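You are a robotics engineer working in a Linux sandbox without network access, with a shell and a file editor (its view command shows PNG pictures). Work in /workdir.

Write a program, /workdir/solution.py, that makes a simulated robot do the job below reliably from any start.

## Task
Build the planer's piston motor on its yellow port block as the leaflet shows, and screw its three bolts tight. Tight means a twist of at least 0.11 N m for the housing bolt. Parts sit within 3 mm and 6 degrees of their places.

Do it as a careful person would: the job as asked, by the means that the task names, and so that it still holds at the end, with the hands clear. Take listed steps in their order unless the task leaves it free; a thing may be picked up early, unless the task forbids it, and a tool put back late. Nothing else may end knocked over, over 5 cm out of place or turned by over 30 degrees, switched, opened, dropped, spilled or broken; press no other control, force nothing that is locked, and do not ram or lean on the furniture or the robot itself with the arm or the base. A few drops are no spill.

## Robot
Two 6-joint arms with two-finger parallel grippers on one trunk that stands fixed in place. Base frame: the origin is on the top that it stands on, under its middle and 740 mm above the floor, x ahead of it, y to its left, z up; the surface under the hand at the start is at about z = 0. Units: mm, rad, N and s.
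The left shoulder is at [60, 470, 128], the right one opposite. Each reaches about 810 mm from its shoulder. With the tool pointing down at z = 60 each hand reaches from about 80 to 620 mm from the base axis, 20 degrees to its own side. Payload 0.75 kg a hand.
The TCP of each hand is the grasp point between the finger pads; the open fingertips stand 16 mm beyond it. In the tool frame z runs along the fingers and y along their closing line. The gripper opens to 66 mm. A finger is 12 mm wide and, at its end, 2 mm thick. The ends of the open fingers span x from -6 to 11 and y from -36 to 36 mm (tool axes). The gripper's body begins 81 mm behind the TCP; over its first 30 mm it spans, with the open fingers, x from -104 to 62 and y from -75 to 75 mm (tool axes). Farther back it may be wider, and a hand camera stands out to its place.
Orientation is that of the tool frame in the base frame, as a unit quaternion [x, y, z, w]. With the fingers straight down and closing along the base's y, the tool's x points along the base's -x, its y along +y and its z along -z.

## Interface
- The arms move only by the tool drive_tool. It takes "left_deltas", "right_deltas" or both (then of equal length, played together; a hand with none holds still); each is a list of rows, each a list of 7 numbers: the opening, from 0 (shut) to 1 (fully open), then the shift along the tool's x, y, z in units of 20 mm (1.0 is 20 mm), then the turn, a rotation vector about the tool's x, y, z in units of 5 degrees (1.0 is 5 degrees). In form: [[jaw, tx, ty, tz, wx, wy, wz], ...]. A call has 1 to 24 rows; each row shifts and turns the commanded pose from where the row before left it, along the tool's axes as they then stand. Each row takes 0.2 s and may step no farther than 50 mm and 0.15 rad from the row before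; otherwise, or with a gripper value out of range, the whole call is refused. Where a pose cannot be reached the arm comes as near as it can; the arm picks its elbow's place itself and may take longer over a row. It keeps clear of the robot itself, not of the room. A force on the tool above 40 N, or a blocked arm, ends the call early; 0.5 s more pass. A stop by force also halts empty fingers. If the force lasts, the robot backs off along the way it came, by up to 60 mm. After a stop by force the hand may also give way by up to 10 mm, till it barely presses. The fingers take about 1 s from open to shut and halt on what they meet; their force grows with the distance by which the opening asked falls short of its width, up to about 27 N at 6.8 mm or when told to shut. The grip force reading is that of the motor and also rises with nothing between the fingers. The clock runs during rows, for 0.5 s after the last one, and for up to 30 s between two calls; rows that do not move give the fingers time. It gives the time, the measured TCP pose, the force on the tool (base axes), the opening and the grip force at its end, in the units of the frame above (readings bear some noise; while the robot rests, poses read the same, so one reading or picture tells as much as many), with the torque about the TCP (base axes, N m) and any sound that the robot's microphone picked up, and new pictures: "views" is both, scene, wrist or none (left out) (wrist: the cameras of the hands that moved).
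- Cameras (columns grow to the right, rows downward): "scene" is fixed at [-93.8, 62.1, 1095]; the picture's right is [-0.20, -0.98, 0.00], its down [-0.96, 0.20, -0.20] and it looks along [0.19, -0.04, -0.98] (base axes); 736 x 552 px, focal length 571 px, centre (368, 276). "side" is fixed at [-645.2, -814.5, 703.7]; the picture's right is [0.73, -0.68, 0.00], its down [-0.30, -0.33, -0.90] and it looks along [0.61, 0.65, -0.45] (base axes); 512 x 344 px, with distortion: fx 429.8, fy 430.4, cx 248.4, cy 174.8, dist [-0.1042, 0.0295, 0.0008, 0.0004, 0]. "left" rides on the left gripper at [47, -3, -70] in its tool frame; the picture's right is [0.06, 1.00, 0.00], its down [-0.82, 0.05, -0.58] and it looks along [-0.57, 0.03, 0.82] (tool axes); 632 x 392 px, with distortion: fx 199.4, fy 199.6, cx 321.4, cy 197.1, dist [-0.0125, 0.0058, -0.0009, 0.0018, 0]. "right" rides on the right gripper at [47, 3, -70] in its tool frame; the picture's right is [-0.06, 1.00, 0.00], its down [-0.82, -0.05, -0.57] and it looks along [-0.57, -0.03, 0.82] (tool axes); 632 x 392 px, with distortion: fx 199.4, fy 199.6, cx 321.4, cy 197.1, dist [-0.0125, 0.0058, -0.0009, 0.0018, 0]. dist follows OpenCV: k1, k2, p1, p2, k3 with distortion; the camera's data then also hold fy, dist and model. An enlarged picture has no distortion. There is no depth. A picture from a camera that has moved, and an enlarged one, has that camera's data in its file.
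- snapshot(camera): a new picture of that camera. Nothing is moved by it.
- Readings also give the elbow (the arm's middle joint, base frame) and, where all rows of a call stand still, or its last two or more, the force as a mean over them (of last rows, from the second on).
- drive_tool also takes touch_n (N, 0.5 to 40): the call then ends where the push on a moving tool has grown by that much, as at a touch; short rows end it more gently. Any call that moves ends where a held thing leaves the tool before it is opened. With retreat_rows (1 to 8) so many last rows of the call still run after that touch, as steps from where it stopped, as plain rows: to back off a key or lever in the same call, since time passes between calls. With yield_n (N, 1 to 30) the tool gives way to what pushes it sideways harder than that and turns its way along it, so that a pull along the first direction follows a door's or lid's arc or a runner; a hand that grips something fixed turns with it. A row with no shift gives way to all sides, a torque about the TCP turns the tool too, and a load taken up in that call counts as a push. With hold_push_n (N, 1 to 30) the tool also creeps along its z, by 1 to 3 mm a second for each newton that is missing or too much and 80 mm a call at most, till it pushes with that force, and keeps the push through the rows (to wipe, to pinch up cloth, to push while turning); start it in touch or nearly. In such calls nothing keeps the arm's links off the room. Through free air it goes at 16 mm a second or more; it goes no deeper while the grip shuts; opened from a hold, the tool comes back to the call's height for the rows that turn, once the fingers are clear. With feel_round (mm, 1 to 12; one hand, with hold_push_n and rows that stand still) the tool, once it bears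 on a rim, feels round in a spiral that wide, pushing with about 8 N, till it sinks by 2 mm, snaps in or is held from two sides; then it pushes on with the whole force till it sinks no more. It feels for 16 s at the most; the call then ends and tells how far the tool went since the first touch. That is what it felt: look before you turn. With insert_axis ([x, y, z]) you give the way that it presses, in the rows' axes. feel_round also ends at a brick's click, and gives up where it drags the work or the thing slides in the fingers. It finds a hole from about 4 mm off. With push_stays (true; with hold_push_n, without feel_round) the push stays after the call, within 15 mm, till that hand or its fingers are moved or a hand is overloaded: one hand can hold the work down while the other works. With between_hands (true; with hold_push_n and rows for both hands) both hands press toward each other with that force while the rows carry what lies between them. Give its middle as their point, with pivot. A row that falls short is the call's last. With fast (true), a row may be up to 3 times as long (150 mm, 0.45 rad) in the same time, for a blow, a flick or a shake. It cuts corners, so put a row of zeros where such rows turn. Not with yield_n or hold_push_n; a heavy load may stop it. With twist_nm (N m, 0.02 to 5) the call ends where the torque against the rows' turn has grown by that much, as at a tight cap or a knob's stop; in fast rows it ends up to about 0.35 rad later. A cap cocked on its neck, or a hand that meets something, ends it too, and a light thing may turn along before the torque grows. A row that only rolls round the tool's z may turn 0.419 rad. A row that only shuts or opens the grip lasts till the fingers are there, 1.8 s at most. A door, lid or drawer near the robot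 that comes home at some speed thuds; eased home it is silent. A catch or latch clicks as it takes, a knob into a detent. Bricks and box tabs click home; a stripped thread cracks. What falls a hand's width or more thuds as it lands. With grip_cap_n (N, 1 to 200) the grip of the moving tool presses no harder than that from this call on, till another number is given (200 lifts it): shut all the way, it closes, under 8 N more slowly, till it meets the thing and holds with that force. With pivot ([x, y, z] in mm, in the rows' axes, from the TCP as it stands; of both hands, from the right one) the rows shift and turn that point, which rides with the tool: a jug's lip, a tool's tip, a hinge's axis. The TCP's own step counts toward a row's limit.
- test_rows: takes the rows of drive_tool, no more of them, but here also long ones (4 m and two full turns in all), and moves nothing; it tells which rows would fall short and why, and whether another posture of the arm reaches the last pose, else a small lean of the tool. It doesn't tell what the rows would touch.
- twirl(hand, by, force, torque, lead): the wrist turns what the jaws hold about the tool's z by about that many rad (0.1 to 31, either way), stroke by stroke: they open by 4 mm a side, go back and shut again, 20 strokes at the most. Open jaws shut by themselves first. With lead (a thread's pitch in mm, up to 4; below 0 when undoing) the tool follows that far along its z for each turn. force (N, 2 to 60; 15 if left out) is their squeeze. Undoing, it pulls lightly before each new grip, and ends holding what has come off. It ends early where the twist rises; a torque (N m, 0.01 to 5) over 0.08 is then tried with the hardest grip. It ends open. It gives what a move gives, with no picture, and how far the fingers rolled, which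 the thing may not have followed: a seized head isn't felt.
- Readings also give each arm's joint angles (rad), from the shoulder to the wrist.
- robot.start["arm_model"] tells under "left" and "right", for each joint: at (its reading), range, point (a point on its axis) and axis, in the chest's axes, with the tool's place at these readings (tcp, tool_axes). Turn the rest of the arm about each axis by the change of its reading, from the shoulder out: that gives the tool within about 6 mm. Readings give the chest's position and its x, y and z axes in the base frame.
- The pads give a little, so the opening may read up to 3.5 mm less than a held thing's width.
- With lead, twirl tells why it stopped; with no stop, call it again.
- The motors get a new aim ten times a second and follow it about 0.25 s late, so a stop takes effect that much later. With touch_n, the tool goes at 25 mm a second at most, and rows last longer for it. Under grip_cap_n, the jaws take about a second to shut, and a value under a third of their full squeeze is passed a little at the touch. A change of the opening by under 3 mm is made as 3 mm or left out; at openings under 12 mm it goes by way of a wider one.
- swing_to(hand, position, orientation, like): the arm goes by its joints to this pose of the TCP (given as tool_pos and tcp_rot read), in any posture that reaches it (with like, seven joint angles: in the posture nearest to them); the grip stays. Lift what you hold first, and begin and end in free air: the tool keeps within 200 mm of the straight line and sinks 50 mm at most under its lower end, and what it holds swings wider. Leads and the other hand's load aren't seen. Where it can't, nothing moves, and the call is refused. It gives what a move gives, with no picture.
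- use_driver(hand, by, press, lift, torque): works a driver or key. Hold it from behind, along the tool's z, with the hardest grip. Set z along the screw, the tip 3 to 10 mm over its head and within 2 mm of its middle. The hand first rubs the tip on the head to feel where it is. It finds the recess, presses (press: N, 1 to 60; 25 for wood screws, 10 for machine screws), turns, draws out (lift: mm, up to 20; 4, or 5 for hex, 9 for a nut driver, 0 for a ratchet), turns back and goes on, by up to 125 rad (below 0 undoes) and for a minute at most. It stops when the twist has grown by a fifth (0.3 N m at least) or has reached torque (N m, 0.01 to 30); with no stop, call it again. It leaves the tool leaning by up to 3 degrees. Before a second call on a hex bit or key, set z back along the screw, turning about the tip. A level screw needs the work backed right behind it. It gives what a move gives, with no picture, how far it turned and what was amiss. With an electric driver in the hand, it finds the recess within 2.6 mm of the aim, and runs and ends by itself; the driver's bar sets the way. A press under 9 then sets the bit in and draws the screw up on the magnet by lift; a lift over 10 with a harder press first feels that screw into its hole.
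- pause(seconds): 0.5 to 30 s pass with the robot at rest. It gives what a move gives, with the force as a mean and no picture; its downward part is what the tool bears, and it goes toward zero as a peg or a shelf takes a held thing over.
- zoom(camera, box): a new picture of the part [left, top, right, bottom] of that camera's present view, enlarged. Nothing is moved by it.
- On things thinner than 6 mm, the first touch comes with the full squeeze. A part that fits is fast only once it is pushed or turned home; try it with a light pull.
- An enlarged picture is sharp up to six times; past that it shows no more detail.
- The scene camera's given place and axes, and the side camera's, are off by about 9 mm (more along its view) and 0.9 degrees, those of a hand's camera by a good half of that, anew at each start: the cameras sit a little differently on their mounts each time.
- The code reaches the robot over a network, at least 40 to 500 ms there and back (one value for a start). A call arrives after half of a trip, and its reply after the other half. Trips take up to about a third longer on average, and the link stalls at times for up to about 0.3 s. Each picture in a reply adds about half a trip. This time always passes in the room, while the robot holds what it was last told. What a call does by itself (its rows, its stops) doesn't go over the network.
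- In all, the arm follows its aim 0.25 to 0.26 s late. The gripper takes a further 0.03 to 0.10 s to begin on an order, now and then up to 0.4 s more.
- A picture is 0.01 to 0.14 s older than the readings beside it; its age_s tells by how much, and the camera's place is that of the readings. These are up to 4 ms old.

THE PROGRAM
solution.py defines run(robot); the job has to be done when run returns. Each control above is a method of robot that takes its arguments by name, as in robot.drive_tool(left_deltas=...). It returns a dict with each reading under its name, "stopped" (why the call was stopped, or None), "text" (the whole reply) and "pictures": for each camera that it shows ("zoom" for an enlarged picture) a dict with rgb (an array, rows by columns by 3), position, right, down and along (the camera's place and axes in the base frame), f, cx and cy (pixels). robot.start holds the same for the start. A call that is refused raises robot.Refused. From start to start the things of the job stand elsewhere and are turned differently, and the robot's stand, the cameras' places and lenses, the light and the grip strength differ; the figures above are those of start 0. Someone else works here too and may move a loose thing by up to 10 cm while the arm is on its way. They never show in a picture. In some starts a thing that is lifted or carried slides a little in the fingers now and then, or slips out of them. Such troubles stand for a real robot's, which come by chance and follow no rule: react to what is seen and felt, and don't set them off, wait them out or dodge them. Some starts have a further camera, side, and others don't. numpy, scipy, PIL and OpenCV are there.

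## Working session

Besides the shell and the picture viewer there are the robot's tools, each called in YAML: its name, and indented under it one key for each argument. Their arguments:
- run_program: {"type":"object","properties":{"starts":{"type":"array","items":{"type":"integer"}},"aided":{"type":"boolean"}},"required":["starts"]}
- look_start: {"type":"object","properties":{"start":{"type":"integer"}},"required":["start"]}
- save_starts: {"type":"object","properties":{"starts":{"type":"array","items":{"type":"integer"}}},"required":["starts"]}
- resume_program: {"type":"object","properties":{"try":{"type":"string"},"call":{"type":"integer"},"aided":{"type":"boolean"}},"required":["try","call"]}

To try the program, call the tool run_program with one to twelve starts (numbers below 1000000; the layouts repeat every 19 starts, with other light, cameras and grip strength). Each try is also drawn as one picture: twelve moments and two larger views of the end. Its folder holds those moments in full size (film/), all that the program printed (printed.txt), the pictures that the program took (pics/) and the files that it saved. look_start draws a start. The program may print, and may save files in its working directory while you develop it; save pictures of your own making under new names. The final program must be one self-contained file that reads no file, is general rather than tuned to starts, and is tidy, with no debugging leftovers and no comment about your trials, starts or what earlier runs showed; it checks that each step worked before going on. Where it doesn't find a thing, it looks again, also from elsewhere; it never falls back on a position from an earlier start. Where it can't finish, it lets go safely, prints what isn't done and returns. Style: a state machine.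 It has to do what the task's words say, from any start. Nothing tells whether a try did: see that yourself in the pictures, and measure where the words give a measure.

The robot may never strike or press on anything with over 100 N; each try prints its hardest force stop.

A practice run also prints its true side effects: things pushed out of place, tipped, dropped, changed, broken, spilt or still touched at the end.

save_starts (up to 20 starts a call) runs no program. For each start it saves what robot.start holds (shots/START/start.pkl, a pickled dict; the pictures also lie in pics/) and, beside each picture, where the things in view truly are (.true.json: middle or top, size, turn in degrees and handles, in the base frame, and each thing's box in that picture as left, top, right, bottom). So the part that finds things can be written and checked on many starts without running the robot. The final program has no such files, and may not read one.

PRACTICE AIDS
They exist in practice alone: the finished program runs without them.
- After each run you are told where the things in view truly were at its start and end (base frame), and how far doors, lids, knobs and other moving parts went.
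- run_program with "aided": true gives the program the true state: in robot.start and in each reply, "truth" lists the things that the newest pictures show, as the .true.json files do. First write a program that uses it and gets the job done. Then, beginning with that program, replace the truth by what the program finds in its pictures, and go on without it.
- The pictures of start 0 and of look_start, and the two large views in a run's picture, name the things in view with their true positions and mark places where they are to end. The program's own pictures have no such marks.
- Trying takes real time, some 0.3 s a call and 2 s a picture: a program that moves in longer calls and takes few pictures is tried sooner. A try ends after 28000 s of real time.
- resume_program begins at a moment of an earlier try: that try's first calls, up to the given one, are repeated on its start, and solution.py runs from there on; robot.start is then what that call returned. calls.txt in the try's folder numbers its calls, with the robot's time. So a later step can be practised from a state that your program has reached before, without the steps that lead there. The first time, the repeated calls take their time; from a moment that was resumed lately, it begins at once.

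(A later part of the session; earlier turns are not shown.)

```bash
cd /workdir; cat src/60_hands.py
```

```text
# ------------------------------------------------------------------------------------- handling

# For each part: the height of the fingertips above its foot, its width there, and the tool's lean.
GRIPS = {VALVE: (-1.0, 59, 0), BARREL: (24.0, 60, 0), GUIDE: (1.0, 28.5, 0), RETAINER: (-2.0, 60, 0),
         PISTON: (41.0, 13.5, 0), SHAFT: (90.0, 16, 0), THRUST: (-1.5, 59, 0),
         HOUSING: (83.0, 31, 9 * DEG), BOLT: (93.2, 13, 12 * DEG)}
# For a rod that has fallen over: where along it the fingers take it, its width there, and the light
# squeeze and the height of the bob under which it swings upright.
SIDE_GRIPS = {PISTON: (47.0, 14, 1, 140), SHAFT: (99.0, 16, 4, 40), BOLT: (89.5, 17, 1, 80)}
# Where else a fallen rod can be taken to get it out of a cramped place, and its widths there, best first.
MAKESHIFTS = {PISTON: [(26, 12), (9, 12), (47, 14)], SHAFT: [(53, 19), (72, 16), (35, 14.5), (95, 16), (8, 10)],
              BOLT: [(62, 8), (42, 8), (89.5, 17), (22, 8)]}
PAD = 1.5
TIPS = UP * TIP
CRUISE = 125.0
BENCH = (-20, -400, 450, 400)


def patch(xs, ys, z):
    """Points that cover a level rectangle, at most 9 mm apart."""
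    xs, ys = (np.linspace(low, high, int((high - low) / 9) + 2) for low, high in (xs, ys))
    return [(x, y, z) for x in xs for y in ys]


def hand_points(width):
    """Points on the outside of a gripper, its cameras and its wrist, in the tool frame."""
    fingers = [(x, sign * (width / 2 + out), TIP - back) for back in range(0, 80, 5) for sign in (-1, 1)
               for x in np.linspace(-2.5 - 0.35 * back, 8 + 0.25 * back, 4)
               for out in (0.1 * back, min(1.6 + 0.48 * back, 26))]
    body = patch((-28, 28), (-75, 75), -79) + patch((-104, -36), (-24, 24), -79) + patch((36, 62), (-10, 10), -66)
    wrist = [(x, y, z) for x, y in ring(42, 10) for z in (-150, -195, -240)]
    return np.array(fingers + body + wrist)


def split(area, size):
    """An area (x0, y0, x1, y1), cut into pieces no larger than `size`."""
    xs, ys = (np.linspace(area[i], area[i + 2], int((area[i + 2] - area[i]) / size) + 2) for i in (0, 1))
    return [(x0, y0, x1, y1) for x0, x1 in zip(xs, xs[1:]) for y0, y1 in zip(ys, ys[1:])]


@dataclasses.dataclass
class Hold:
    """A way to take a part at a station on its axis. The fingertips reach `past` the axis, and `aside` of it.

    A `makeshift` hold only serves to lay the part down elsewhere.
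    """

    thing: Thing
    station: float
    width: float
    heading: float
    lean: float
    awkwardness: float = 0.0
    past: float = 0.0
    aside: float = 0.0
    makeshift: bool = False

    @property
    def opening(self):
        return min(OPENING, self.width + (6 if self.makeshift else 9 if self.past else 12))

    def tool(self, above=0.0):
        point, bottom = apply(self.thing.pose, UP * self.station), self.thing.shape.bottom(self.thing.pose)
        point[2] = above + (max(point[2], bottom + 0.3) if bottom < RAIL_TOP / 2 else point[2])
        return pointing_down(point, self.heading, self.lean) @ pose((self.aside - PAD, 0, self.past - TIP))


def side_holds(thing, heading, lean, toll):
    """The ways to take a fallen rod with the fingers beside it, or a piston with them at its ends."""
    ways = [Hold(thing, *SIDE_GRIPS[thing.shape][:2], heading, lean, 30 * abs(lean) + toll, 4.5 - 3 * abs(lean))]
    for rank, (station, width) in enumerate(MAKESHIFTS[thing.shape]):
        ways += [Hold(thing, station, width, heading, lean, 30 * abs(lean) + toll + 8 * rank, past, makeshift=True)
                 for past, toll in ((2.5 - 2 * abs(lean), 80), (-0.14 * width, 130))]
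    if thing.shape is PISTON:
        ways += [Hold(thing, PISTON.height / 2, PISTON.height, heading + np.pi / 2, lean, 100 + 8 * abs(aside), 2,
                      aside, makeshift=True) for aside in (-5, -1, 3)]
    return ways


def holds(thing, headings):
    """The ways to take a thing: at one of the headings if it stands, else with the fingers beside its tilt."""
    (station, width, lean), tilt = GRIPS[thing.shape], tilt_of(thing.pose)
    if tilt < 12 * DEG:
        return [Hold(thing, station, width, heading, lean) for heading in headings]
    ways, uphill = [], azimuth_of(thing.pose)
    for heading, sign in ((uphill, 1), (uphill + np.pi, -1)):
        for lean in np.arange(-33, 34, 11) * DEG:
            slant = lean + sign * tilt
            if thing.shape in RODS and is_fallen(thing.pose):
                ways += side_holds(thing, heading, lean, 60 * (sign > 0))
            elif abs(slant) < 22 * DEG:
                ways.append(Hold(thing, station, width, heading, lean, 25 * abs(slant) + 20 * (slant < -0.2)))
    return ways


class Hands(Sight):
    """Moves the hands among the things, looks for parts and takes hold of them."""

    def __init__(self, robot):
        super().__init__(robot)
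        self.arm, self.misses = self.arms[0], []
        self.block, self.tray, self.stand = self.fixtures = [Thing(shape) for shape in (BLOCK, TRAY, STAND)]

    def frontier(self, height, thing=None):
        """How far ahead the air is free at a height. The leaflet leans back behind the work."""
        feet = [other.middle[0] + min(other.shape.radius, 60) for other in (self.block, thing) if other in self.things]
        return max(feet, default=BENCH[2] - 150) + 25 + 0.55 * height

    def crowding(self, tool, width, thing):
        """How much a hand at a thing lacks of room from all else. The fingertips need least of it."""
        local = hand_points(width)
        points, scale = apply(tool, local), np.interp(TIP - local[:, 2], [8, 50], [4, 1])
        rooms = [points[:, 2] + 2, self.frontier(points[:, 2], thing) - points[:, 0], np.hypot(*points[:, :2].T) - 30]
        rooms += [np.maximum(gaps, points[:, 2] - top) for gaps, top in self.obstacles(points, thing)]
        rooms = (scale * rooms).min(axis=1)
        return (np.maximum(10 - rooms, 0) ** 2 / 2 + 40 * np.clip(2 - rooms, 0, 4)).sum()

    def headroom(self, arm, tool):
        """The least height at which a tool pose, with the arm's load, is well above everything."""
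        points = hand_points(arm.width)
        if arm.load:
            skin = arm.load.shape.skin
            points = np.r_[points, apply(arm.grip, np.r_[skin, skin[::3] * [0.3, 0.3, 1]])]
        points = apply(tool, points)
        lifts = [top + 15 - points[gaps < 22, 2].min() for gaps, top in self.obstacles(points, arm.load)
                 if gaps.min() < 22]
        return tool[2, 3] + max(0, CRUISE - points[:, 2].min(), *lifts)

    def travel(self, arm, target):
        """Carries the tool over everything on its way, and down to the target."""
        if arm.adrift or not arm.load:
            arm.settle()
        poses = [arm.tool(joints) for joints in [arm.joints] + arm.line(arm.joints, arm.joints_for(target), 25)]
        needs = np.array([self.headroom(arm, T) for T in poses])
        heights = np.minimum(np.maximum.accumulate(needs), np.maximum.accumulate(needs[::-1])[::-1])
        arm.move(*[raised(T, height - T[2, 3]) for T, height in zip(poses, heights)], target)

    def hover(self, arm, point, height, turn=0.0, back=0.0):
        """Faces a point from a height and from `back` short of it, as nearly as the hand comfortably can."""
        heading, shoulder = arm.bearing(point) + turn, arm.chain.points[0, :2]
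        place = point[:2] - ring(back, 1, heading)[0]
        place[0] = min(place[0], self.frontier(height) - 75)
        place *= max(1, 150 / np.linalg.norm(place))
        place = shoulder + ring(np.clip(distance_across(place, shoulder), 160, 495), 1, arm.bearing(place))[0]
        self.travel(arm, pointing_down((*place, height), heading))

    def park(self, arm):
        self.hover(arm, arm.chain.points[0] + [290, 0, 0], 240)

    def call_arm(self, point):
        """Makes the arm on that point's side the working one, with the other out of its way."""
        arm = min(self.arms, key=lambda arm: distance_across(arm.chain.points[0], point))
        if arm is not self.arm:
            self.park(self.arm)
            self.arm = arm
        return arm

    def overlook(self, point, height, turn, back):
        """Brings an open hand over a point, and corrects its arm's offsets on the fixtures in view."""
        arm = self.call_arm(point)
        arm.jaw = 1.0
        self.hover(arm, point, height, turn, back)
        view = self.picture(arm)
        for fixture in self.fixtures:
            if fixture in self.things and distance_across(fixture.middle, arm.tool()[:3, 3]) < 330:
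                self.observe(arm, view, fixture)
        return arm

    def confirm(self, thing, guess, least=0.33):
        """Looks at a guess from up to three sides. Tells whether two of them show the thing."""
        votes = []
        self.suppose(thing, guess)
        for turn in (0.3, -0.9, 1.4):
            arm = self.overlook(thing.middle, max(thing.middle[2] + 90 + thing.shape.radius, CRUISE + 20), turn, 30)
            view = self.picture(arm, thing.corners(25))
            fit = self.match(arm, self.blotted(arm, view, thing) if is_fallen(guess) else view, thing)
            votes.append(fit.merit * min(1, fit.count / 120) > least and self.is_kind(view, thing.shape, fit.T))
            if votes[-1]:
                self.estimate.update(arm, thing, fit)
            if votes.count(votes[-1]) == 2:
                break
        self.forget(thing)
        return votes[-1]

    def rests_near(self, thing, guess):
        """Whether a thing is seen near a guess, where nothing else is. If so, it is known from now on."""
        shape = thing.shape
        if self.confirm(thing, guess) and shape.bottom(thing.pose) > -9 and not self.occupied(thing.pose, shape):
            self.things.append(thing)
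        return thing in self.things

    def comb(self, thing, area, floors, turn):
        """The likeliest poses of a thing, standing or fallen, in an area."""
        shape, ranked = thing.shape, []
        arm = self.overlook(np.reshape(area, (2, 2)).mean(axis=0), 235, turn, 35)
        view = self.blotted(arm, self.tile(arm, area, shape.radius)[0])
        camera = arm.as_camera()[0]
        for score, found in plan_search(view, camera, shape, floors, DEG * np.array(TILTS.get(shape, [0])), area, 5):
            for T in self.rests(shape, found, camera[:3, 3]) if shape in RODS else [found]:
                ends = [T, T @ pose(2 * shape.middle, DOWN)] if is_fallen(T) else [T]
                merit, T = max((self.trial(arm, view, thing, end) for end in ends), key=lambda trial: trial[0])
                if merit:
                    ranked.append((merit + score / 12, T))
        return [T for _, T in sorted(ranked, key=lambda entry: -entry[0])[:3]]

    def seek(self, thing, floors, guesses=()):
        """Looks for a thing with the hands' cameras: at the guesses, round the first, then all over the bench."""
        areas, refuted = split(BENCH, 165), []
        searches = [(area, turn) for turn in (0, 1.3) for area in areas]
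        if any(self.rests_near(thing, guess) for guess in guesses):
            return
        if guesses:
            near = apply(guesses[0], thing.shape.middle)[:2]
            searches.sort(key=lambda search: distance_across(np.reshape(search[0], (2, 2)).mean(axis=0), near)
                          + 150 * search[1])
            searches[:0] = [((*(near - 100), *(near + 100)), turn) for turn in (0, -1.3)]
        for area, turn in searches:
            for T in self.comb(thing, area, floors, turn):
                middle = apply(T, thing.shape.middle)
                if sum(np.linalg.norm(middle - place) < 11 for place in refuted) < 2 and self.rests_near(thing, T):
                    return
                refuted.append(middle)
        raise Lost("the %s is nowhere to be seen" % thing.shape.name)

    def pinch(self, arm, target, width, turn_slack=0.02):
        """Shuts the fingers at a pose. Where they meet the thing too low or too high, tries again."""
        opening = arm.jaw * OPENING
        for _ in range(3):
            arm.steer(target, TIPS, [0.8, 0.8, 1.1, 0.012, 0.012, turn_slack])
            arm.set_jaw(0)
            excess = arm.width - width + 1
            if abs(excess) < 2.4:
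                return
            arm.set_jaw(opening)
            if excess < -6:
                break
            target = raised(target, 1.5 * np.sign(excess))
        raise Trouble("the fingers missed")

    def best_hold(self, arm, thing, headings):
        """The way to take a thing that leaves the hand most room and has not failed yet, and how awkward it is."""
        def cost(hold):
            tool = hold.tool()
            repeats = sum(np.abs(twist_between(miss, tool) / [5, 5, 3, 0.1, 0.1, 0.1]).max() < 1 for miss in self.misses)
            return hold.awkwardness + self.crowding(tool, hold.opening, thing) + arm.strain(tool) + 70 * repeats
        ways = sorted(((hold, cost(hold)) for hold in holds(thing, headings)), key=lambda way: way[1])
        ways = [way for way in ways if way[1] < 700]
        if not ways:
            raise Trouble("the %s cannot be taken as it lies" % thing.shape.name)
        return next((way for way in ways[:30] if arm.clears_body(way[0].tool())), ways[0])

    def grasp(self, arm, thing, headings):
        """Takes hold of a thing, looking at it three times on the way down. Gives the hold."""
        hold, cost = self.best_hold(arm, thing, headings)
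        self.misses.append(hold.tool())
        stage = 13 if cost > 40 or is_fallen(thing.pose) else 100
        tips = apply(hold.tool(), TIPS)[2]
        depth = apply(thing.pose, thing.shape.skin)[:, 2].max() - tips
        arm.jaw = hold.opening / OPENING
        self.travel(arm, hold.tool(max(depth + 45, CRUISE - tips)))
        self.spot(arm, thing, 35, [thing.rack] if thing.rack else [])
        arm.lower(hold.tool(depth + 9), 15, stage)
        self.spot(arm, thing, 12)
        arm.steer(hold.tool(depth + 4), TIPS, [1, 1, 2.5, 0.015, 0.015, 0.02])
        arm.lower(hold.tool(1), 8, stage)
        self.spot(arm, thing, 10)
        self.pinch(arm, hold.tool(), hold.width)
        grip = inv(arm.tool()) @ thing.pose
        grip[:3, :3] = rot(np.cross(grip[:3, 2], grip[:3, 2] * [1, 0, 1])) @ grip[:3, :3]
        grip[1, 3] -= apply(grip, UP * hold.station)[1]
        arm.grip, arm.load, arm.held_width, thing.holder = grip, thing, arm.width, arm
        self.misses.pop()
        return hold

    def dangle(self, arm):
        """Lifts a fallen rod by its top with a light grip, so that it swings down between the fingers."""
        station, _, squeeze, _ = SIDE_GRIPS[arm.load.shape]
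        pivot, tool = apply(arm.grip, UP * station), arm.tool()
        lifted = pointing_down(apply(tool, pivot) + UP * (station + 15), yaw_of(tool @ pose(rotation=DOWN)))
        with arm.light_grip(squeeze):
            arm.move(lifted @ pose(-pivot), pace=5, free=False)
        self.check_swing(arm, pivot)

    def straighten(self, arm, lean):
        """Lets a held rod swing further. The hand leans the way the rod does, and bobs to help its weight."""
        station, _, squeeze, height = SIDE_GRIPS[arm.load.shape]
        pivot, bearing = apply(arm.grip, UP * station), arm.bearing(self.block.middle)
        wrist, lean = (*arm.chain.points[0, :2] + ring(290, 1, bearing)[0], 420), np.clip(slant_of(arm.grip), -lean, lean)
        self.travel(arm, pointing_down(wrist, bearing + np.pi / 2, lean) @ pose(220 * UP))
        with arm.light_grip(squeeze):
            arm.bob(height)
        self.check_swing(arm, pivot)

    def lay_down(self, arm, clearings):
        """Lays the held rod on the handiest of some level places, where it misses the tray's rows of holes."""
        rod = arm.load
        T = upright(yaw=-azimuth_of(rod.pose)) @ pose(-rod.middle) @ rod.pose
        tools = [clearing @ upright(yaw=yaw) @ pose((0, 23, -rod.shape.bottom(T))) @ T @ inv(arm.grip)
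                 for clearing in clearings for yaw in np.arange(4) * np.pi / 2]
        tool = min(tools, key=lambda tool: self.crowding(tool, arm.width + 10, rod) + arm.strain(tool)
                   + 0.1 * distance_across(tool[:3, 3], arm.chain.points[0]))
        self.travel(arm, raised(tool, 20))
        self.look(arm, [self.tray], [self.tray])
        arm.move(tool, pace=4, free=False)
        self.let_go(arm, tool @ arm.grip)

    def let_go(self, arm, T):
        """Opens the fingers, expects the load to come to rest at T, and draws the hand off."""
        thing = arm.load
        arm.relax()
        arm.set_jaw(arm.width + 10)
        arm.load = None
        self.expect(thing, T, 0.8, 2.5, 0.015, 0.4 if thing.shape is BOLT else 0.04)
        depth = apply(T, thing.shape.skin)[:, 2].max() - apply(arm.tool(), TIPS)[2]
        arm.move(raised(arm.tool(), max(depth, 5) + 30), pace=8, free=False)
```

```bash
cd /workdir; cat src/40_arm.py
```

```text
# ------------------------------------------------------------------------------------------ arms

JOINTS = [0, 1, 3, 4, 5, 6]
STIFFNESS = np.array([100, 240, 220, 30, 40, 10]) * 1000.0


class Chain:
    """The kinematics of an arm's six joints in the base frame."""

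    def __init__(self, start, side):
        model = start["arm_model"][side]
        chest = pose(start["chest position"], np.array(start["chest axes"]).T)
        axes = np.array(model["axis"])[JOINTS] @ chest[:3, :3].T
        self.axes = axes / np.linalg.norm(axes, axis=1, keepdims=True)
        self.points = apply(chest, np.array(model["point"])[JOINTS])
        self.zero = np.array(model["at"])[JOINTS]
        self.low, self.high = np.array(model["range"])[JOINTS].T
        self.tool = chest @ pose(model["tcp"], Rotation.from_matrix(np.array(model["tool_axes"]).T).as_matrix())

    def forward(self, joints):
        """The tool's pose and its twist for a unit turn of each joint."""
        T, axes, points = np.eye(4), [], []
        for axis, point, angle in zip(self.axes, self.points, joints - self.zero):
            axes.append(T[:3, :3] @ axis)
            points.append(apply(T, point))
            R = rot(axis * angle)
            T = T @ pose(point - R @ point, R)
        T = T @ self.tool
        return T, np.c_[np.cross(axes, T[:3, 3] - points), axes].T

    def inverse(self, target, joints):
        for _ in range(60):
            T, J = self.forward(joints)
            step = np.linalg.solve(J, twist_between(T, target))
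            if np.abs(step).max() < 1e-6 and joints[2] > 0.15:
                return np.r_[joints[:5], wrap(joints[5])]
            joints = joints + step * min(1.0, 0.2 / np.abs(step).max())
        raise Trouble("a pose is out of reach")


class Friction:
    """A joint rests anywhere within `play` of its aim plus `sag`. Both grow with the arm's reach.

    Each joint has four terms: sag, play and their growth. They are learnt while the arm moves.
    """

    TERMS = np.array([[0, 20, 5, 0, 1, 0], [2.5, 17.5, 7.5, 2.5, 3, 3], [0, 5.5, 0, 0, 0, 0], [0, 3.1, 0, 0, 0, 0]]).T / 1000
    SPREADS = np.array([[2, 7, 4, 2, 3, 2], [1, 4, 2, 1, 1, 1], [0.5, 2, 1, 0.5, 0.5, 0.5], [0, 1, 0.5, 0, 0, 0]]).T / 1000
    DRIFT = np.array([0.4, 1, 0.8, 0.5, 0.7, 0.4]) / 1000
    NOISE = np.array([1.5, 3, 4, 2.5, 3.5, 2.5]) / 1000

    def __init__(self):
        self.terms, self.P = self.TERMS.copy(), np.array([np.diag(row ** 2) for row in self.SPREADS])

    def band(self, reach):
        """The joints' sag and play."""
        sag, play = (self.terms[:, :2] + self.terms[:, 2:] * (reach - 400) / 100).T
        return sag, np.maximum(play, 0.001)

    def learn(self, reach, heading, miss):
        for joint in np.flatnonzero(heading):
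            self.P[joint, 0, 0] += self.DRIFT[joint] ** 2 + (0.15 * miss[joint]) ** 2
            self.P[joint, 1, 1] += (0.05 * miss[joint]) ** 2
            slope = np.kron([1, (reach - 400) / 100], [1, -heading[joint]])
            shared = self.P[joint] @ slope
            gain = shared / (slope @ shared + self.NOISE[joint] ** 2)
            self.terms[joint] += gain * np.clip(miss[joint], -4 * self.NOISE[joint], 4 * self.NOISE[joint])
            self.P[joint] -= np.outer(gain, shared)
        self.terms = np.clip(self.terms, self.TERMS - 5 * self.SPREADS, self.TERMS + 5 * self.SPREADS)


class Arm:
    """An arm with its gripper and camera.

    `joints` are the joint readings, `offsets` what the true angles differ from them, and `aim`
    what the motors were last told. The arm is `adrift` while that aim is not known exactly.
    """

    def __init__(self, robot, side, estimate):
        self.robot, self.name, self.estimate = robot, side, estimate
        self.chain = Chain(robot.start, side)
        self.offsets = np.zeros(6)
        self.friction = Friction()
        self.joints = self.aim = np.array(robot.start[side + "_joint angles"])[JOINTS]
        self.adrift, self.jaw = True, 1.0
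        self.load, self.grip, self.held_width = None, None, 0.0
        self.lens = View(robot.start["pictures"][side])
        self.mount = inv(self.chain.tool) @ self.lens.given
        estimate.reset(self, np.eye(6) * 0.035 ** 2)
        self.take_reading(robot.start)

    def nudge(self, step):
        self.offsets = self.offsets + step

    def tool(self, joints=None):
        """Where the tool truly is, at the present readings or at the given ones."""
        return self.chain.forward((self.joints if joints is None else joints) + self.offsets)[0]

    def riding(self, T):
        """The pose of a frame that is fixed to the tool, and how it changes with the joints."""
        tool, J = self.chain.forward(self.joints + self.offsets)
        return tool @ T, carried(tool[:3, :3] @ T[:3, 3]) @ J

    def as_camera(self):
        return self.riding(self.mount)

    def take_reading(self, reply):
        """Merges the coarse joint readings with the finer reading of the tool's position."""
        coarse = np.array(reply[self.name + "_joint angles"])[JOINTS]
        T, J = self.chain.forward(coarse)
        gap = reply[self.name + "_tool_pos"] - T[:3, 3]
        joints = coarse + J[:3].T @ np.linalg.solve(J[:3] @ J[:3].T + np.eye(3) * 120.0 ** 2, gap)
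        change = (np.square(joints - self.joints) * [1, 1, 1, 1, 1, 0.1]).sum()
        self.estimate.loosen(self, np.eye(6) * (0.0003 ** 2 + 0.008 ** 2 * change / (1 + 1.5 * change)))
        self.joints, self.width = joints, reply[self.name + "_grip_width"]
        self.twist = reply[self.name + "_ft_torque"][2]

    def rows(self, aims, longest=1.0):
        """The rows that lead through a list of joint aims. Each is at most `longest` times the usual limit."""
        rows, here = [], self.chain.forward(self.aim)[0]
        for aim in aims:
            twist = twist_between(here, self.chain.forward(aim)[0])
            count = int(max(np.linalg.norm(twist[:3]) / 48, np.linalg.norm(twist[3:]) / 0.14) / longest) + 1
            for _ in range(count):
                step = twist.reshape(2, 3) @ here[:3, :3] / count
                rows.append([self.jaw, *(step[0] / 20).tolist(), *(step[1] / (5 * DEG)).tolist()])
                here = moved(here, twist / count)
        return rows

    def drive(self, aims):
        """Plays a list of joint aims. Raises Trouble where the robot stops the move."""
        stop = self.play(self.rows(aims), aims[-1])
        if stop:
            raise Trouble(stop)

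    def play(self, rows, aim, **options):
        """Sends rows that end at `aim`. Tells why the robot stopped them, if it did."""
        for first in range(0, len(rows), 24):
            reply = self.robot.drive_tool(**{self.name + "_deltas": rows[first:first + 24]}, **options)
            self.take_reading(reply)
            if reply["stopped"]:
                self.aim, self.adrift = self.joints, True
                return reply["stopped"]
        self.aim, sag = aim, self.band(self.joints)[0]
        if np.linalg.norm(self.tool(aim + sag)[:3, 3] - self.tool()[:3, 3]) > 28:
            self.aim, self.adrift = self.joints - sag, True
            return "the arm fell short"
        return None

    def roll(self, angle, pace, **options):
        """Turns the last joint alone, `pace` rad a row. Tells why the robot stopped it, if it did."""
        count = int(abs(angle) / pace) + 1
        rows = [[self.jaw, 0, 0, 0, 0, 0, angle / count / (5 * DEG)]] * count
        return self.play(rows, self.aim + angle * np.eye(6)[5], **options)

    def bob(self, height):
        """Goes quickly up and down again, twice."""
        up = self.chain.forward(self.aim)[0][2, :3] * height / 20
        rows = [[self.jaw, *(share * up).tolist(), 0, 0, 0] for share in (0.5, 0.5, -1, 1, -1, 0, 0)]
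        stop = self.play(rows, self.aim, fast=True)
        self.adrift = True
        if stop:
            raise Trouble(stop)

    def reach(self, joints):
        return np.linalg.norm(self.chain.forward(joints)[0][:2, 3] - self.chain.points[0, :2])

    def band(self, joints):
        """The joints' sag and play in a posture, with the load's weight."""
        sag, play = self.friction.band(self.reach(joints))
        give = -self.chain.forward(joints)[1][2] * (WEIGHTS.get(self.load.shape, 0) if self.load else 0) / STIFFNESS
        return sag + give, play + 0.3 * np.abs(give)

    def follow(self, path, free=True):
        """Leads the joints along a path of readings, then eases the aims so that nothing creeps on."""
        heading = np.sign(path[-1] - self.joints) * (np.abs(path[-1] - self.joints) > 2e-4)
        moving, aims, here = heading != 0, [], self.joints
        for joints in path:
            sag, play = self.band(joints)
            heading = np.where(moving & (np.abs(joints - here) > 2e-4), np.sign(joints - here), heading)
            if not aims:
                aims.append(np.where(moving, here - sag + 0.8 * heading * play, self.aim))
            aims.append(np.where(moving, joints - sag + heading * play, self.aim))
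            here = joints
        self.drive(aims + [aims[-1]] * 2 + [aims[-1] - heading * play])
        if free and not self.adrift:
            self.friction.learn(self.reach(here), heading, self.joints - here)
            self.adrift = np.linalg.norm(self.tool()[:3, 3] - self.tool(here)[:3, 3]) > 12

    def joints_for(self, target):
        return self.chain.inverse(target, self.joints + self.offsets) - self.offsets

    def strain(self, target):
        """How awkward the posture at a tool pose is. It is very great where the arm cannot take it."""
        try:
            joints = self.joints_for(target)
        except (Trouble, np.linalg.LinAlgError):
            return 1e6
        margins = np.r_[joints - self.chain.low, self.chain.high - joints, joints[2] - 0.2, joints[4] - 0.35]
        return 2 * (joints[3] ** 2 + joints[5] ** 2) + 1000 * (np.minimum(margins - 0.3, 0) ** 2).sum()

    def clears_body(self, target):
        """Whether the tool can come down to a pose without the arm meeting the robot's own body."""
        above = self.joints_for(raised(target, 150))
        aims = [*np.linspace(self.aim, above, 7)[1:], self.joints_for(raised(target, -3))]
        return "robot's body" not in self.robot.test_rows(**{self.name + "_deltas": self.rows(aims, 20)})["text"]

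    def line(self, start, goal, pace):
        """A path of readings that takes the tool straight from `start` to `goal`, `pace` mm a row."""
        ends = [self.chain.forward(joints)[0][:3, 3] for joints in (start, goal)]
        count = int(max(np.linalg.norm(ends[1] - ends[0]) / pace, np.abs(goal - start).max() / 0.11)) + 1
        path = []
        for share in np.arange(1, count + 1) / count:
            joints = start + share * (goal - start)
            T = pose(ends[0] + share * (ends[1] - ends[0]), self.chain.forward(joints)[0][:3, :3])
            path.append(self.chain.inverse(T, joints))
        return path

    def move(self, *targets, pace=35.0, free=True):
        path = [self.joints]
        for target in targets:
            path += self.line(path[-1], self.chain.inverse(target, path[-1] + self.offsets) - self.offsets, pace)
        self.follow(path[1:], free)

    def lower(self, target, pace, stage):
        """Goes down in stages. Short ones keep the hand from pressing hard on what it may meet."""
        drop = abs(self.tool()[2, 3] - target[2, 3])
        for height in np.linspace(drop, 0, int(drop / stage) + 2)[1:]:
            self.move(raised(target, height), pace=pace)
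            if self.tool()[2, 3] > target[2, 3] + height + 9:
                raise Trouble("the hand is held up")

    def trim(self, target, point, slack):
        """Takes out a small error with as few joints as will do, since the large ones stick most.

        `slack` is what may remain: the shifts of `point` (in the tool frame), then the tool's turns.
        """
        tool, J = self.chain.forward(self.joints + self.offsets)
        scale = carried(tool[:3, :3] @ point) / np.array(slack)[:, None]
        error, J = scale @ twist_between(tool, target), scale @ J
        if np.abs(error).max() < 1:
            return True
        for joints in ([3, 4, 5], [0, 3, 4, 5], [2, 3, 4, 5], [1, 3, 4, 5], [0, 2, 3, 4, 5], list(range(6))):
            step = np.zeros(6)
            step[joints] = np.linalg.lstsq(J[:, joints], error, rcond=None)[0]
            if np.abs(error - J @ step).max() < 0.7:
                break
        self.follow([self.joints + step * (np.abs(J * step).max(axis=0) > 0.3)])
        return False

    def steer(self, target, point, slack):
        if not any(self.trim(target, point, slack) for _ in range(7)):
            if np.linalg.norm(apply(target, point) - apply(self.tool(), point)) > 6:
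                raise Trouble("the hand does not get there")

    def push(self, force):
        """Presses with a force (base axes) on what the tool touches."""
        J = self.chain.forward(self.joints + self.offsets)[1]
        give = J[:3].T @ force / STIFFNESS
        sag, play = self.band(self.joints)
        self.drive([self.joints - sag + give + np.clip(give / 0.004, -1, 1) * play] * 3)

    def relax(self):
        self.drive([self.joints - self.band(self.joints)[0]])

    def settle(self):
        """Swings a little way up. Steps add up their errors; a swing leaves the robot's own aim known again."""
        joints = self.joints_for(raised(self.tool(), 8))
        aim = joints - self.band(joints)[0]
        T = self.chain.forward(aim)[0]
        try:
            reply = self.robot.swing_to(
                hand=self.name, position=T[:3, 3].tolist(), like=np.insert(aim, 2, 0).tolist(),
                orientation=Rotation.from_matrix(T[:3, :3]).as_quat().tolist())
        except self.robot.Refused:
            return
        self.take_reading(reply)
        self.aim, self.adrift = (self.joints, True) if reply["stopped"] else (aim, False)

    def holds(self):
        """Whether the fingers still have their load between them."""
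        return self.load is not None and abs(self.width - self.held_width) < 3

    def set_jaw(self, width):
        self.jaw = float(np.clip(width / OPENING, 0, 1))
        self.drive([self.aim])

    @contextlib.contextmanager
    def light_grip(self, force):
        """Eases the grip to a force for a while."""
        still = [[self.jaw, 0, 0, 0, 0, 0, 0]] * 3
        try:
            self.play(still, self.aim, grip_cap_n=force)
            yield
        finally:
            self.play(still, self.aim, grip_cap_n=200)

    def bearing(self, point):
        """The direction from the shoulder to a point: the heading at which the wrist is not rolled."""
        dx, dy = np.asarray(point)[:2] - self.chain.points[0, :2]
        return np.arctan2(dy, dx)
```

```bash
cd /workdir; cat src/50_sight.py src/30_estimate.py; cat dev/harness.py; cat build.sh
```

```text
# ---------------------------------------------------------------------------------------- sight

SEEN = 0.25
LOW = 38.0


class Sight:
    """Takes pictures and keeps the estimate of where the things and the hands are."""

    def __init__(self, robot):
        self.robot, self.estimate, self.things = robot, Estimate(), []
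        self.scene = SceneCamera(robot, self.estimate)
        self.arms = [Arm(robot, side, self.estimate) for side in ("left", "right")]

    def picture(self, eye, points=None, most=3.5):
        """A new view, enlarged as far as still shows all the points."""
        size = np.array(eye.lens.mask.shape[::-1], float)
        half, middle = size / 2, size / 2
        if points is not None:
            pixels = np.clip(eye.lens.project(apply(inv(eye.as_camera()[0]), points)), 0, size)
            half = half * max((np.ptp(pixels, axis=0) / size).max(), 1 / most)
            middle = np.clip((pixels.min(axis=0) + pixels.max(axis=0)) / 2, half, size - half)
        box = np.round(np.r_[middle - half, middle + half]).astype(int).tolist()
        view = View(self.robot.zoom(camera=eye.name, box=box)["pictures"]["zoom"])
        if eye is not self.scene:
            Fingers(eye.width).mask(view, eye.mount)
        return view

    def calibrate(self, arm):
        """Finds where the hand's camera sits, from the edges of the fingers. Tells whether it did."""
        view, fingers, nominal = self.picture(arm), Fingers(arm.width), inv(arm.mount)
        view.mask[:] = 0
        lever = carried(nominal[:3, 3])
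        doubt = lever @ np.diag(np.square([4, 4, 5, 0.007, 0.007, 0.007])) @ lever.T
        fits = []
        for depth in np.arange(-12, 13, 3):
            T = pose((0, 0, depth)) @ nominal
            T[:3, 3] = shift_search(view, *visible_edges(view, fingers, T), 30) @ T[:3, 3]
            fits.append(fit_edges(view, fingers, T, nominal, doubt, (), 3))
        fit = max(fits, key=lambda fit: fit.support)
        if fit.support > 0.55:
            arm.mount = inv(fit.T)
        return fit.support > 0.55

    def expect(self, thing, T, shift, rise=0.3, lean=0.002, turn=0.03):
        """Notes that a thing rests near T, within about so many mm and rad."""
        thing.place, thing.holder = T, None
        lever = carried(T[:3, :3] @ -thing.shape.middle * np.sin(tilt_of(T)))
        doubt = np.diag(np.square([shift, shift, rise, 0, 0, 0.1 * is_fallen(T)]))
        doubt += spread(T, [0, 0, 0, lean, lean, turn])
        self.estimate.reset(thing, lever @ doubt @ lever.T)
        if thing not in self.things:
            self.things.append(thing)

    def forget(self, *things):
        self.things = [thing for thing in self.things if thing not in things]

    def screens(self, eye, thing):
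        """What may hide part of a thing from a camera, as `visible_edges` takes it."""
        back = inv(eye.as_camera()[0])

        def cone(thing):
            middle, size = apply(back, thing.middle), np.hypot(thing.shape.radius, thing.shape.height / 2)
            return middle / np.linalg.norm(middle), np.arcsin(min(1, size / np.linalg.norm(middle)))

        def overlaps(a, b):
            return np.arccos(np.clip(a[0] @ b[0], -1, 1)) < a[1] + b[1]
        frame = pose(rotation=back[:3, :3]) @ pose(-thing.pose[:3, 3])
        return [(other.shape, frame @ other.pose) for other in self.things
                if other is not thing and overlaps(cone(other), cone(thing))]

    def match(self, eye, view, thing):
        T, doubt, _ = self.estimate.sighting(eye, thing)
        fit = locate(view, thing.shape, T, doubt, self.screens(eye, thing))
        if thing.shape in RODS and is_fallen(thing.pose):
            fit.merit += min(tint_merit(view, thing.shape, fit.T), 1.5 * fit.support)
        return fit

    def observe(self, eye, view, thing):
        """Fits a thing in a view, and takes the fit into the estimate if it is good. Gives its merit."""
        fit = self.match(eye, view, thing)
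        if fit.merit > SEEN:
            self.estimate.update(eye, thing, fit)
        return fit.merit

    def look(self, arm, things, focus=(), margin=10.0):
        """One picture from a hand: checks its load and places the things. Gives the merits of their fits."""
        focus = list(focus) + ([arm.load] if arm.load else [])
        view = self.picture(arm, np.vstack([thing.corners(margin) for thing in focus]))
        if arm.load:
            self.check_grip(arm, view)
        return [self.observe(arm, view, thing) for thing in things]

    def spot(self, arm, thing, margin, marks=(), least=SEEN):
        """Places a thing that has to be in view, with the help of the marks round it."""
        if self.look(arm, [*marks, thing], [thing], margin)[-1] <= least:
            raise Trouble("the %s is not where it should be" % thing.shape.name)

    def check_swing(self, arm, pivot):
        """Finds how far a rod has swung in the fingers about a point in the tool frame."""
        shape, fits = arm.load.shape, []
        view = self.picture(arm, apply(arm.tool(), [(x, y, 15 + z) for x, z in ring(shape.height, 12) for y in (-20, 20)
                                                    if z > -1]))
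        before = slant_of(arm.grip)
        for slant in np.sign(before) * np.arange(abs(before) + 8 * DEG, -50 * DEG, -8 * DEG):
            grip = pose(pivot, rot([0, before - slant, 0])) @ pose(-pivot) @ arm.grip
            axes = np.kron(np.eye(2), arm.mount[:3, :3].T) @ carried(grip[:3, 3] - pivot)
            doubt = axes @ np.diag(np.square([1.5, 0.5, 1.5, 0.008, 0.06, 0.06])) @ axes.T
            fits.append(locate(view, shape, inv(arm.mount) @ grip, doubt))
        arm.grip = arm.mount @ max(fits, key=lambda fit: (fit.merit - 0.2) * fit.count).T

    def check_grip(self, arm, view):
        """Measures how the load sits in the fingers, where it may have slid."""
        T = inv(arm.mount) @ arm.grip
        axes = np.kron(np.eye(2), arm.mount[:3, :3].T) @ carried(arm.grip[:3, 3] - [0, 0, TIP - 4])
        screens = self.screens(arm, arm.load)
        fit, slid = (locate(view, arm.load.shape, T, axes @ np.diag(np.square(sigmas)) @ axes.T, screens)
                     for sigmas in ([1, 0.5, 1.5, 0.008, 0.02, 0.03], [3, 0.5, 4, 0.008, 0.08, 0.06]))
        if slid.support > fit.support + 0.06:
            fit = slid
        if fit.support < 0.15 or not arm.holds():
            raise Trouble("the %s is not seen in the fingers" % arm.load.shape.name)
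        arm.grip = arm.mount @ fit.T

    def tile(self, eye, area, margin):
        """A view of an area (x0, y0, x1, y1), together with that area."""
        x0, y0, x1, y1 = np.add(area, [-margin, -margin, margin, margin])
        return self.picture(eye, [(x, y, z) for x in (x0, x1) for y in (y0, y1) for z in (0, 50)], 6), area

    def find_in_scene(self, tiles, shape, floor):
        """Searches the scene camera's views, each in its own area, for an upright shape. Gives (fit, first guess)."""
        camera, found = self.scene.pose, [(Fit(None), None)]
        places = [(score, T, view) for view, area in tiles
                  for score, T in plan_search(view, camera, shape, [floor], [0], area, 8)
                  if not self.occupied(T, shape)]
        for _, T, view in sorted(places, key=lambda place: -place[0])[:4]:
            seen = inv(camera) @ T
            ray, doubt = seen[:3, 3] / np.linalg.norm(seen[:3, 3]), spread(seen, [2, 2, 2, 0.015, 0.015, 0.03])
            doubt[:3, :3] += 10 ** 2 * np.outer(ray, ray)
            fit = locate(view, shape, seen, doubt)
            if fit.support > 0.3 and self.is_kind(view, shape, fit.T):
                found.append((fit, T))
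        return max(found, key=lambda entry: entry[0].support)

    def blotted(self, arm, view, but=None):
        """The view with all masked that the known things account for: their edges, and their tall solids whole."""
        back, rest = inv(arm.as_camera()[0]), copy.copy(view)
        rest.mask = view.mask.copy()
        for thing in set(self.things) - {but}:
            T = back @ thing.pose
            points = visible_edges(view, thing.shape, T)[0]
            for pixel, depth in zip(view.project(points).astype(int).tolist(), points[:, 2]):
                cv2.circle(rest.mask, pixel, int(1.5 + 1.2 * view.f / depth), 1, -1)
            for solid in thing.shape.solids:
                skin = apply(T, solid.skin())
                if thing.pose[2, 3] + solid.top > LOW and skin[:, 2].min() > 30:
                    cv2.fillConvexPoly(rest.mask, cv2.convexHull(view.project(skin).astype(np.int32)), 1)
        return rest

    def rests(self, shape, T, eye):
        """The poses, along the line of sight to T, at which a shape rests on the bench or on a low thing."""
        ray, found = eye - apply(T, shape.middle), {}
        for floor in sorted({top for _, top in self.obstacles(T[None, :3, 3]) if top < LOW} | {0}, reverse=True):
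            T = pose(ray / ray[2] * (floor - shape.bottom(T))) @ T
            tops = [top for gaps, top in self.obstacles(apply(T, [shape.middle])) if gaps[0] < 0]
            if floor in tops + [0] and floor < min(found, default=np.inf) - 6:
                found[floor] = T
        return list(found.values())

    def suppose(self, thing, T):
        """Expects a thing near a rough guess. A fallen rod lies flat where the ground under it is even."""
        shape, under = thing.shape, self.obstacles(apply(T, thing.shape.skin), thing)
        ground = np.max([np.where(gaps < 0, top, 0) for gaps, top in under] + [np.zeros(len(shape.skin))], axis=0)
        if is_fallen(T) and np.ptp(ground) < 2:
            attitude = rot(UP * azimuth_of(T)) @ rot([0, TILTS[shape][-1] * DEG, 0])
            T = pose(apply(T, shape.middle), attitude) @ pose(-shape.middle)
            self.expect(thing, raised(T, ground[0] - shape.bottom(T)), 3.5, 0.6, 0.02, 0.5)
        else:
            self.expect(thing, T, 3.5, 2 if is_fallen(T) else 4, 0.1, 0.5)

    def trial(self, arm, view, thing, guess):
        """Fits a thing near a guess. Gives (merit, pose), with no merit where the thing cannot be."""
        self.suppose(thing, guess)
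        fit = self.match(arm, view, thing)
        self.forget(thing)
        T = arm.as_camera()[0] @ fit.T
        possible = fit.merit > SEEN and thing.shape.bottom(T) > -8 and not self.occupied(T, thing.shape)
        return (fit.merit * min(1, fit.count / 120), T) if possible and self.is_kind(view, thing.shape, fit.T) else (0, T)

    def occupied(self, T, shape):
        """Whether a known thing is where this one would be."""
        middle, size = apply(T, [shape.middle]), 4 if shape is BOLT else min(shape.radius, 30)
        return any(gaps[0] < 0.3 * size and middle[0, 2] - min(size, shape.height / 2) + 3.5 < top
                   for gaps, top in self.obstacles(middle))

    def obstacles(self, points, but=None):
        return [entry for thing in self.things if thing is not but for entry in thing.clearances(points)]

    def is_kind(self, view, shape, T):
        """Whether the view shows that shape at T, and not another part with the same round outline."""
        if shape not in DISCS:
            return True
        supports = {}
        for rival, face in DISCS.items():
            place = T @ upright(z=DISCS[shape] - face)
            supports[rival] = locate(view, rival, place, spread(place, [0.7, 0.7, 3, 0.01, 0.01, 2])).support
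        return shape is next(rival for rival in DISCS if supports[rival] > 0.85 * max(supports.values()))


# ------------------------------------------------------------------------------------- estimate

class Thing:
    """A part or a fixture. It rests at `place`, maybe in a `rack`, or is carried by the arm `holder`."""

    def __init__(self, shape, rack=None):
        self.shape, self.rack, self.place, self.holder = shape, rack, None, None

    @property
    def pose(self):
        return self.holder.tool() @ self.holder.grip if self.holder else self.place

    def nudge(self, twist):
        self.place = moved(self.place, twist)

    def source(self):
        """The member whose unknowns set the thing's pose, and how the pose changes with them."""
        if self.holder:
            return self.holder, self.holder.riding(self.holder.grip)[1]
        return self, np.eye(6)

    @property
    def middle(self):
        return apply(self.pose, self.shape.middle)

    def corners(self, margin=0.0):
        return self.shape.box(self.pose, margin)

    def clearances(self, points):
        """For each of its solids, how far the points lie beside it, and the height of its top."""
        T, shape = self.pose, self.shape
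        if is_fallen(T):
            axis = apply(T, np.linspace(0 * UP, shape.height * UP, 20))
            gaps = np.linalg.norm(points[:, None, :2] - axis[:, :2], axis=2).min(axis=1)
            return [(gaps - shape.radius, axis[:, 2].max() + shape.radius)]
        return [(solid.gaps(apply(inv(T), points)), T[2, 3] + solid.top) for solid in shape.solids]


class SceneCamera:
    name = "scene"

    def __init__(self, robot, estimate):
        self.lens = View(robot.start["pictures"]["scene"])
        self.pose = self.lens.given
        estimate.reset(self, spread(self.pose, [7, 7, 14, 0.012, 0.012, 0.012]))

    def nudge(self, twist):
        self.pose = moved(self.pose, twist)

    def as_camera(self):
        """The camera's pose, and how that changes with its six unknowns."""
        return self.pose, np.eye(6)


class Estimate:
    """A Kalman filter over six unknowns of each member: a pose, or an arm's joint offsets."""

    def __init__(self):
        self.members, self.P = [], np.zeros((0, 0))

    def span(self, member):
        if member not in self.members:
            self.members.append(member)
            self.P = np.pad(self.P, (0, 6))
        first = 6 * self.members.index(member)
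        return slice(first, first + 6)

    def loosen(self, member, covariance):
        span = self.span(member)
        self.P[span, span] += covariance

    def reset(self, member, covariance):
        span = self.span(member)
        self.P[span], self.P[:, span] = 0, 0
        self.P[span, span] = covariance

    def sighting(self, eye, thing):
        """The pose in which a camera should see a thing, its covariance and its derivative."""
        camera, camera_jacobian = eye.as_camera()
        axes = np.kron(np.eye(2), camera[:3, :3].T)
        H = np.zeros((6, len(self.P)))
        member, jacobian = thing.source()
        H[:, self.span(member)] = axes @ jacobian
        H[:, self.span(eye)] = -axes @ carried(thing.pose[:3, 3] - camera[:3, 3]) @ camera_jacobian
        T = inv(camera) @ thing.pose
        distance = np.linalg.norm(T[:3, 3])
        noise = np.diag(np.r_[[0.0007 * distance] * 3, [0.15 / thing.shape.radius] * 3] ** 2)
        noise[:3, :3] += 0.003 ** 2 * np.outer(T[:3, 3], T[:3, 3])
        return T, H @ self.P @ H.T + noise, H

    def update(self, eye, thing, fit):
        T, doubt, H = self.sighting(eye, thing)
        stiffness = np.linalg.inv(doubt)
        gain = self.P @ H.T @ stiffness
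        self.P = self.P - gain @ (doubt - np.linalg.inv(stiffness + fit.information)) @ gain.T
        self.P = (self.P + self.P.T) / 2
        for member, step in zip(self.members, (gain @ twist_between(T, fit.T)).reshape(-1, 6)):
            member.nudge(step)
            self.loosen(member, np.diag((0.03 * step) ** 2))


# ======================= DEV HARNESS
import pickle, time, os, sys, io, traceback
np.set_printoptions(linewidth=200, suppress=True, precision=2)
CAP=[3000]; LOG=[]; FITS=[]; CALL=[0]; T0=time.time()
_note=open('notes.txt','a',buffering=1)
def note(*a): print('[%d]'%CALL[0],*a,file=_note)
TR={}
def log_truth(tr):
    for t in (tr['things'] if isinstance(tr,dict) else tr):
        k=t.get('name'); v=[t.get(a) for a in('centre','yaw','tilt')]
        key=(k,str(v))
        if key not in TR: TR[key]=1; note('     truth',k,v)
class Rec:
    def __init__(s, robot): s.r=robot; s.start=robot.start; s.Refused=robot.Refused; s.tag=''; s.last=robot.start
    def __getattr__(s,n):
        f=getattr(s.r,n)
        def g(**k):
            CALL[0]+=1
            if n=='test_rows': return f(**k)
            if time.time()-T0>CAP[0]: raise TimeoutError('dev cap')
            o=f(**k)
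            for c,p in (o.get('pictures') or {}).items(): p['call']=CALL[0]
            r={a:b for a,b in o.items() if a not in('pictures',)}
            if n=='zoom': r['cam']={a:b for a,b in o['pictures']['zoom'].items() if a!='rgb'}
            else:
                s.last=o
                if n in('drive_tool','swing_to') and not o.get('stopped'): r.pop('text',None)
            if o.get('stopped'): note(n,'STOPPED',o.get('stopped'))
            if o.get('truth'): log_truth(o['truth'])
            for a in o:
                if 'sound' in a or 'heard' in a: note('SOUND',a,o[a])
            LOG.append((CALL[0],n,s.tag,k,r))
            return o
        return g
_vi=View.__init__
def _view_init(self,p): _vi(self,p); self.call=p.get('call',0)
View.__init__=_view_init
_locate=locate
def locate(view,shape,prior,doubt,others=(),**k):
    t=time.process_time(); f=_locate(view,shape,prior,doubt,others,**k); d=twist_between(prior,f.T)
    R=prior[:3,:3]
    FITS.append(dict(call=view.call,shape=shape.name,prior=prior,doubt=doubt,others=[(s.name,T) for s,T in others],T=f.T,support=f.support,merit=f.merit,mask=cv2.imencode('.png',view.mask)[1]))
    note('   fit %-16s f%4d sup %.2f mer %.2f d'%(shape.name,view.f,f.support,f.merit),d[:3]@R,np.degrees(d[3:]@R),'chi %.1f cpu %.2f'%(np.sqrt(d@np.linalg.solve(doubt,d)),time.process_time()-t))
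    return f
class _P(pickle.Pickler):
    def persistent_id(s,o):
        if isinstance(o,Rec): return ('robot',0)
        if isinstance(o,Shape): return ('shape',o.name)
        if isinstance(o,type) and globals().get(o.__name__) is o: return ('class',o.__name__)
        if isinstance(o,np.ndarray) and o.ndim==3 and o.size>100000: return ('none',0)
def checkpoint(obj,name):
    with open('state_%04d_%s.pkl'%(CALL[0],name),'wb') as f: _P(f).dump(obj)
    if name.startswith('check'): dump()
def restore(path,robot):
    class U(pickle.Unpickler):
        def persistent_load(s,i):
            if i[0]=='robot': return robot
            if i[0]=='none': return None
            if i[0]=='class': return globals()[i[1]]
            return [v for v in globals().values() if isinstance(v,Shape) and v.name==i[1]][0]
    CALL[0]=int(os.path.basename(path).split('_')[1])
    return U(open(path,'rb')).load()
def dump():
    pickle.dump((LOG,FITS),open('log.pkl','wb'))
def run(robot):
    cv2.setNumThreads(1)
    rob=Rec(robot)
    try: dev_main(rob)
    except Exception: traceback.print_exc(limit=-4,file=sys.stdout); note(traceback.format_exc())
    finally: dump(); print('calls',CALL[0],'wall %.0f cpu %.0f'%(time.time()-T0,time.process_time()))
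_follow=Arm.follow
def follow(self,path,free=True):
    q0=self.joints; _follow(self,path,free); J=self.chain.forward(self.joints)[1]; e=self.joints-path[-1]
    note('  mv',self.name[0],'n',len(path),'dq',np.round(1000*(path[-1]-q0)).astype(int),'mm',np.round(J[:3]@e,1),'tcp',np.round(self.tool()[:3,3],1),'' if free else 'contact')
Arm.follow=follow
START=int(os.getcwd().split('start')[-1].split('_')[0])
def _state(name):
    f=getattr(Job,name)
    def g(self):
        left=self.steps+self.untightened; st=left[0] if left else None
        note('STATE',name,st and st.part.shape.name,len(self.steps),'t=%.0f'%self.robot.last['time'])
        try: r=f(self)
        except Exception as e:
            note('TROUBLE',name,st and st.part.shape.name,len(self.steps),repr(e)[:200]); self.next='recover'; checkpoint(self,'trouble%d'%len(self.steps)); dump(); raise
        finally:
            if name=='check':
                e=twist_between(st.place(),st.part.pose); note('PLACED',st.part.shape.name,e[:3],e[3:]/DEG)
        if name=='fetch': note('GRASPED',st.part.shape.name,self.arm.width,self.arm.grip[:3,3],rotvec(self.arm.grip[:3,:3]@DOWN)/DEG)
        if name in('survey','measure'):
            for t in self.things: note('   at',t.shape.name,t.pose[:3,3],'%.1f'%(yaw_of(t.pose)/DEG))
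        if name in('check','measure','tighten','fetch'): self.next=r.__name__; checkpoint(self,'%s%d'%(name,len(self.steps)))
        return r
    g.__name__=name; setattr(Job,name,g)
for _n in 'survey measure fetch shift hang fit check tighten recover find give_up finish'.split(): _state(_n)
_height=Fitter.height
def _h(self,step,level):
    h=_height(self,step,level); c=sys._getframe(1).f_code.co_name
    if c in('enter','insert','sink','tighten') and (CALL[0],id(level))!=getattr(self,'_l',0): note(' h',c,'z%.0f'%level.position()[2],step.part.pose[:3,3]-level.position(),'F',self.robot.last[self.arm.name+'_force']); self._l=(CALL[0],id(level))
    return h
Fitter.height=_h
_cg=Sight.check_grip
def _cg2(self,arm,view):
    g=arm.grip; _cg(self,arm,view); d=twist_between(g,arm.grip)
    if np.abs(d[:3]).max()>1.5 or np.abs(d[3:]).max()>0.03: note('SLID',arm.load.shape.name,d[:3],d[3:]/DEG)
Sight.check_grip=_cg2
_roll=Arm.roll
def _roll2(self,a,p,**k):
    r=_roll(self,a,p,**k); note(' roll %.2f'%a,'q %.2f'%self.joints[5],'twist',self.twist,'w',self.width,'STOP' if r else ''); return r
Arm.roll=_roll2
_confirm=Hands.confirm
MERITS=[]
_match=Sight.match
def _match2(self,eye,view,thing):
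    f=_match(self,eye,view,thing); MERITS.append((thing,f.merit*min(1,f.count/120))); return f
Sight.match=_match2
def _confirm2(self,thing,guess,*a):
    MERITS.clear(); r=_confirm(self,thing,guess,*a); note('CONFIRM',thing.shape.name,r,np.array([m for t,m in MERITS if t is thing]),apply(guess,thing.shape.middle),'%.0f'%(tilt_of(guess)/DEG),'->',thing.middle,'%.0f'%(tilt_of(thing.pose)/DEG)); return r
Hands.confirm=_confirm2
_comb=Hands.comb
def _comb2(self,thing,area,floors,turn):
    r=_comb(self,thing,area,floors,turn); note('COMB',np.round(area),turn,[np.round(apply(T,thing.shape.middle)).tolist() for T in r]); return r
Hands.comb=_comb2
_cs=Sight.check_swing
def _cs2(self,arm,pivot):
    _cs(self,arm,pivot); p=arm.load; note('SWUNG',p.shape.name,'tilt %.0f slant %.0f'%(tilt_of(p.pose)/DEG,slant_of(arm.grip)/DEG),p.middle,'w',arm.width,'pivot',apply(inv(arm.grip),pivot))
Sight.check_swing=_cs2
_bh=Hands.best_hold
def _bh2(self,arm,thing,headings):
    c=CALL[0]; h,cost=_bh(self,arm,thing,headings); note('HOLD',thing.shape.name,'%.0f/%.0f/%.1f'%(h.station,h.width,h.past),'cost %.0f crowd %.0f'%(cost,self.crowding(h.tool(),h.opening,thing)),'head %.0f lean %.0f'%(h.heading/DEG,h.lean/DEG),h.tool()[:3,3],'tests',CALL[0]-c); return h,cost
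Hands.best_hold=_bh2
def resume(rob,run,name):
    import glob
    job=restore(sorted(glob.glob('/workdir/runs/%s/state_*_%s.pkl'%(run,name)))[0],rob); return job
def dev_main(rob):
    job=Job(rob); job.run(job.survey)
#!/bin/bash
# usage: build.sh final | build.sh [experiment.py ...]
cd /workdir
if [ "$1" = final ]; then cat src/*.py > solution.py; else cat src/*.py dev/harness.py "$@" > solution.py; fi
python3 -m py_compile solution.py && wc -l solution.py
```

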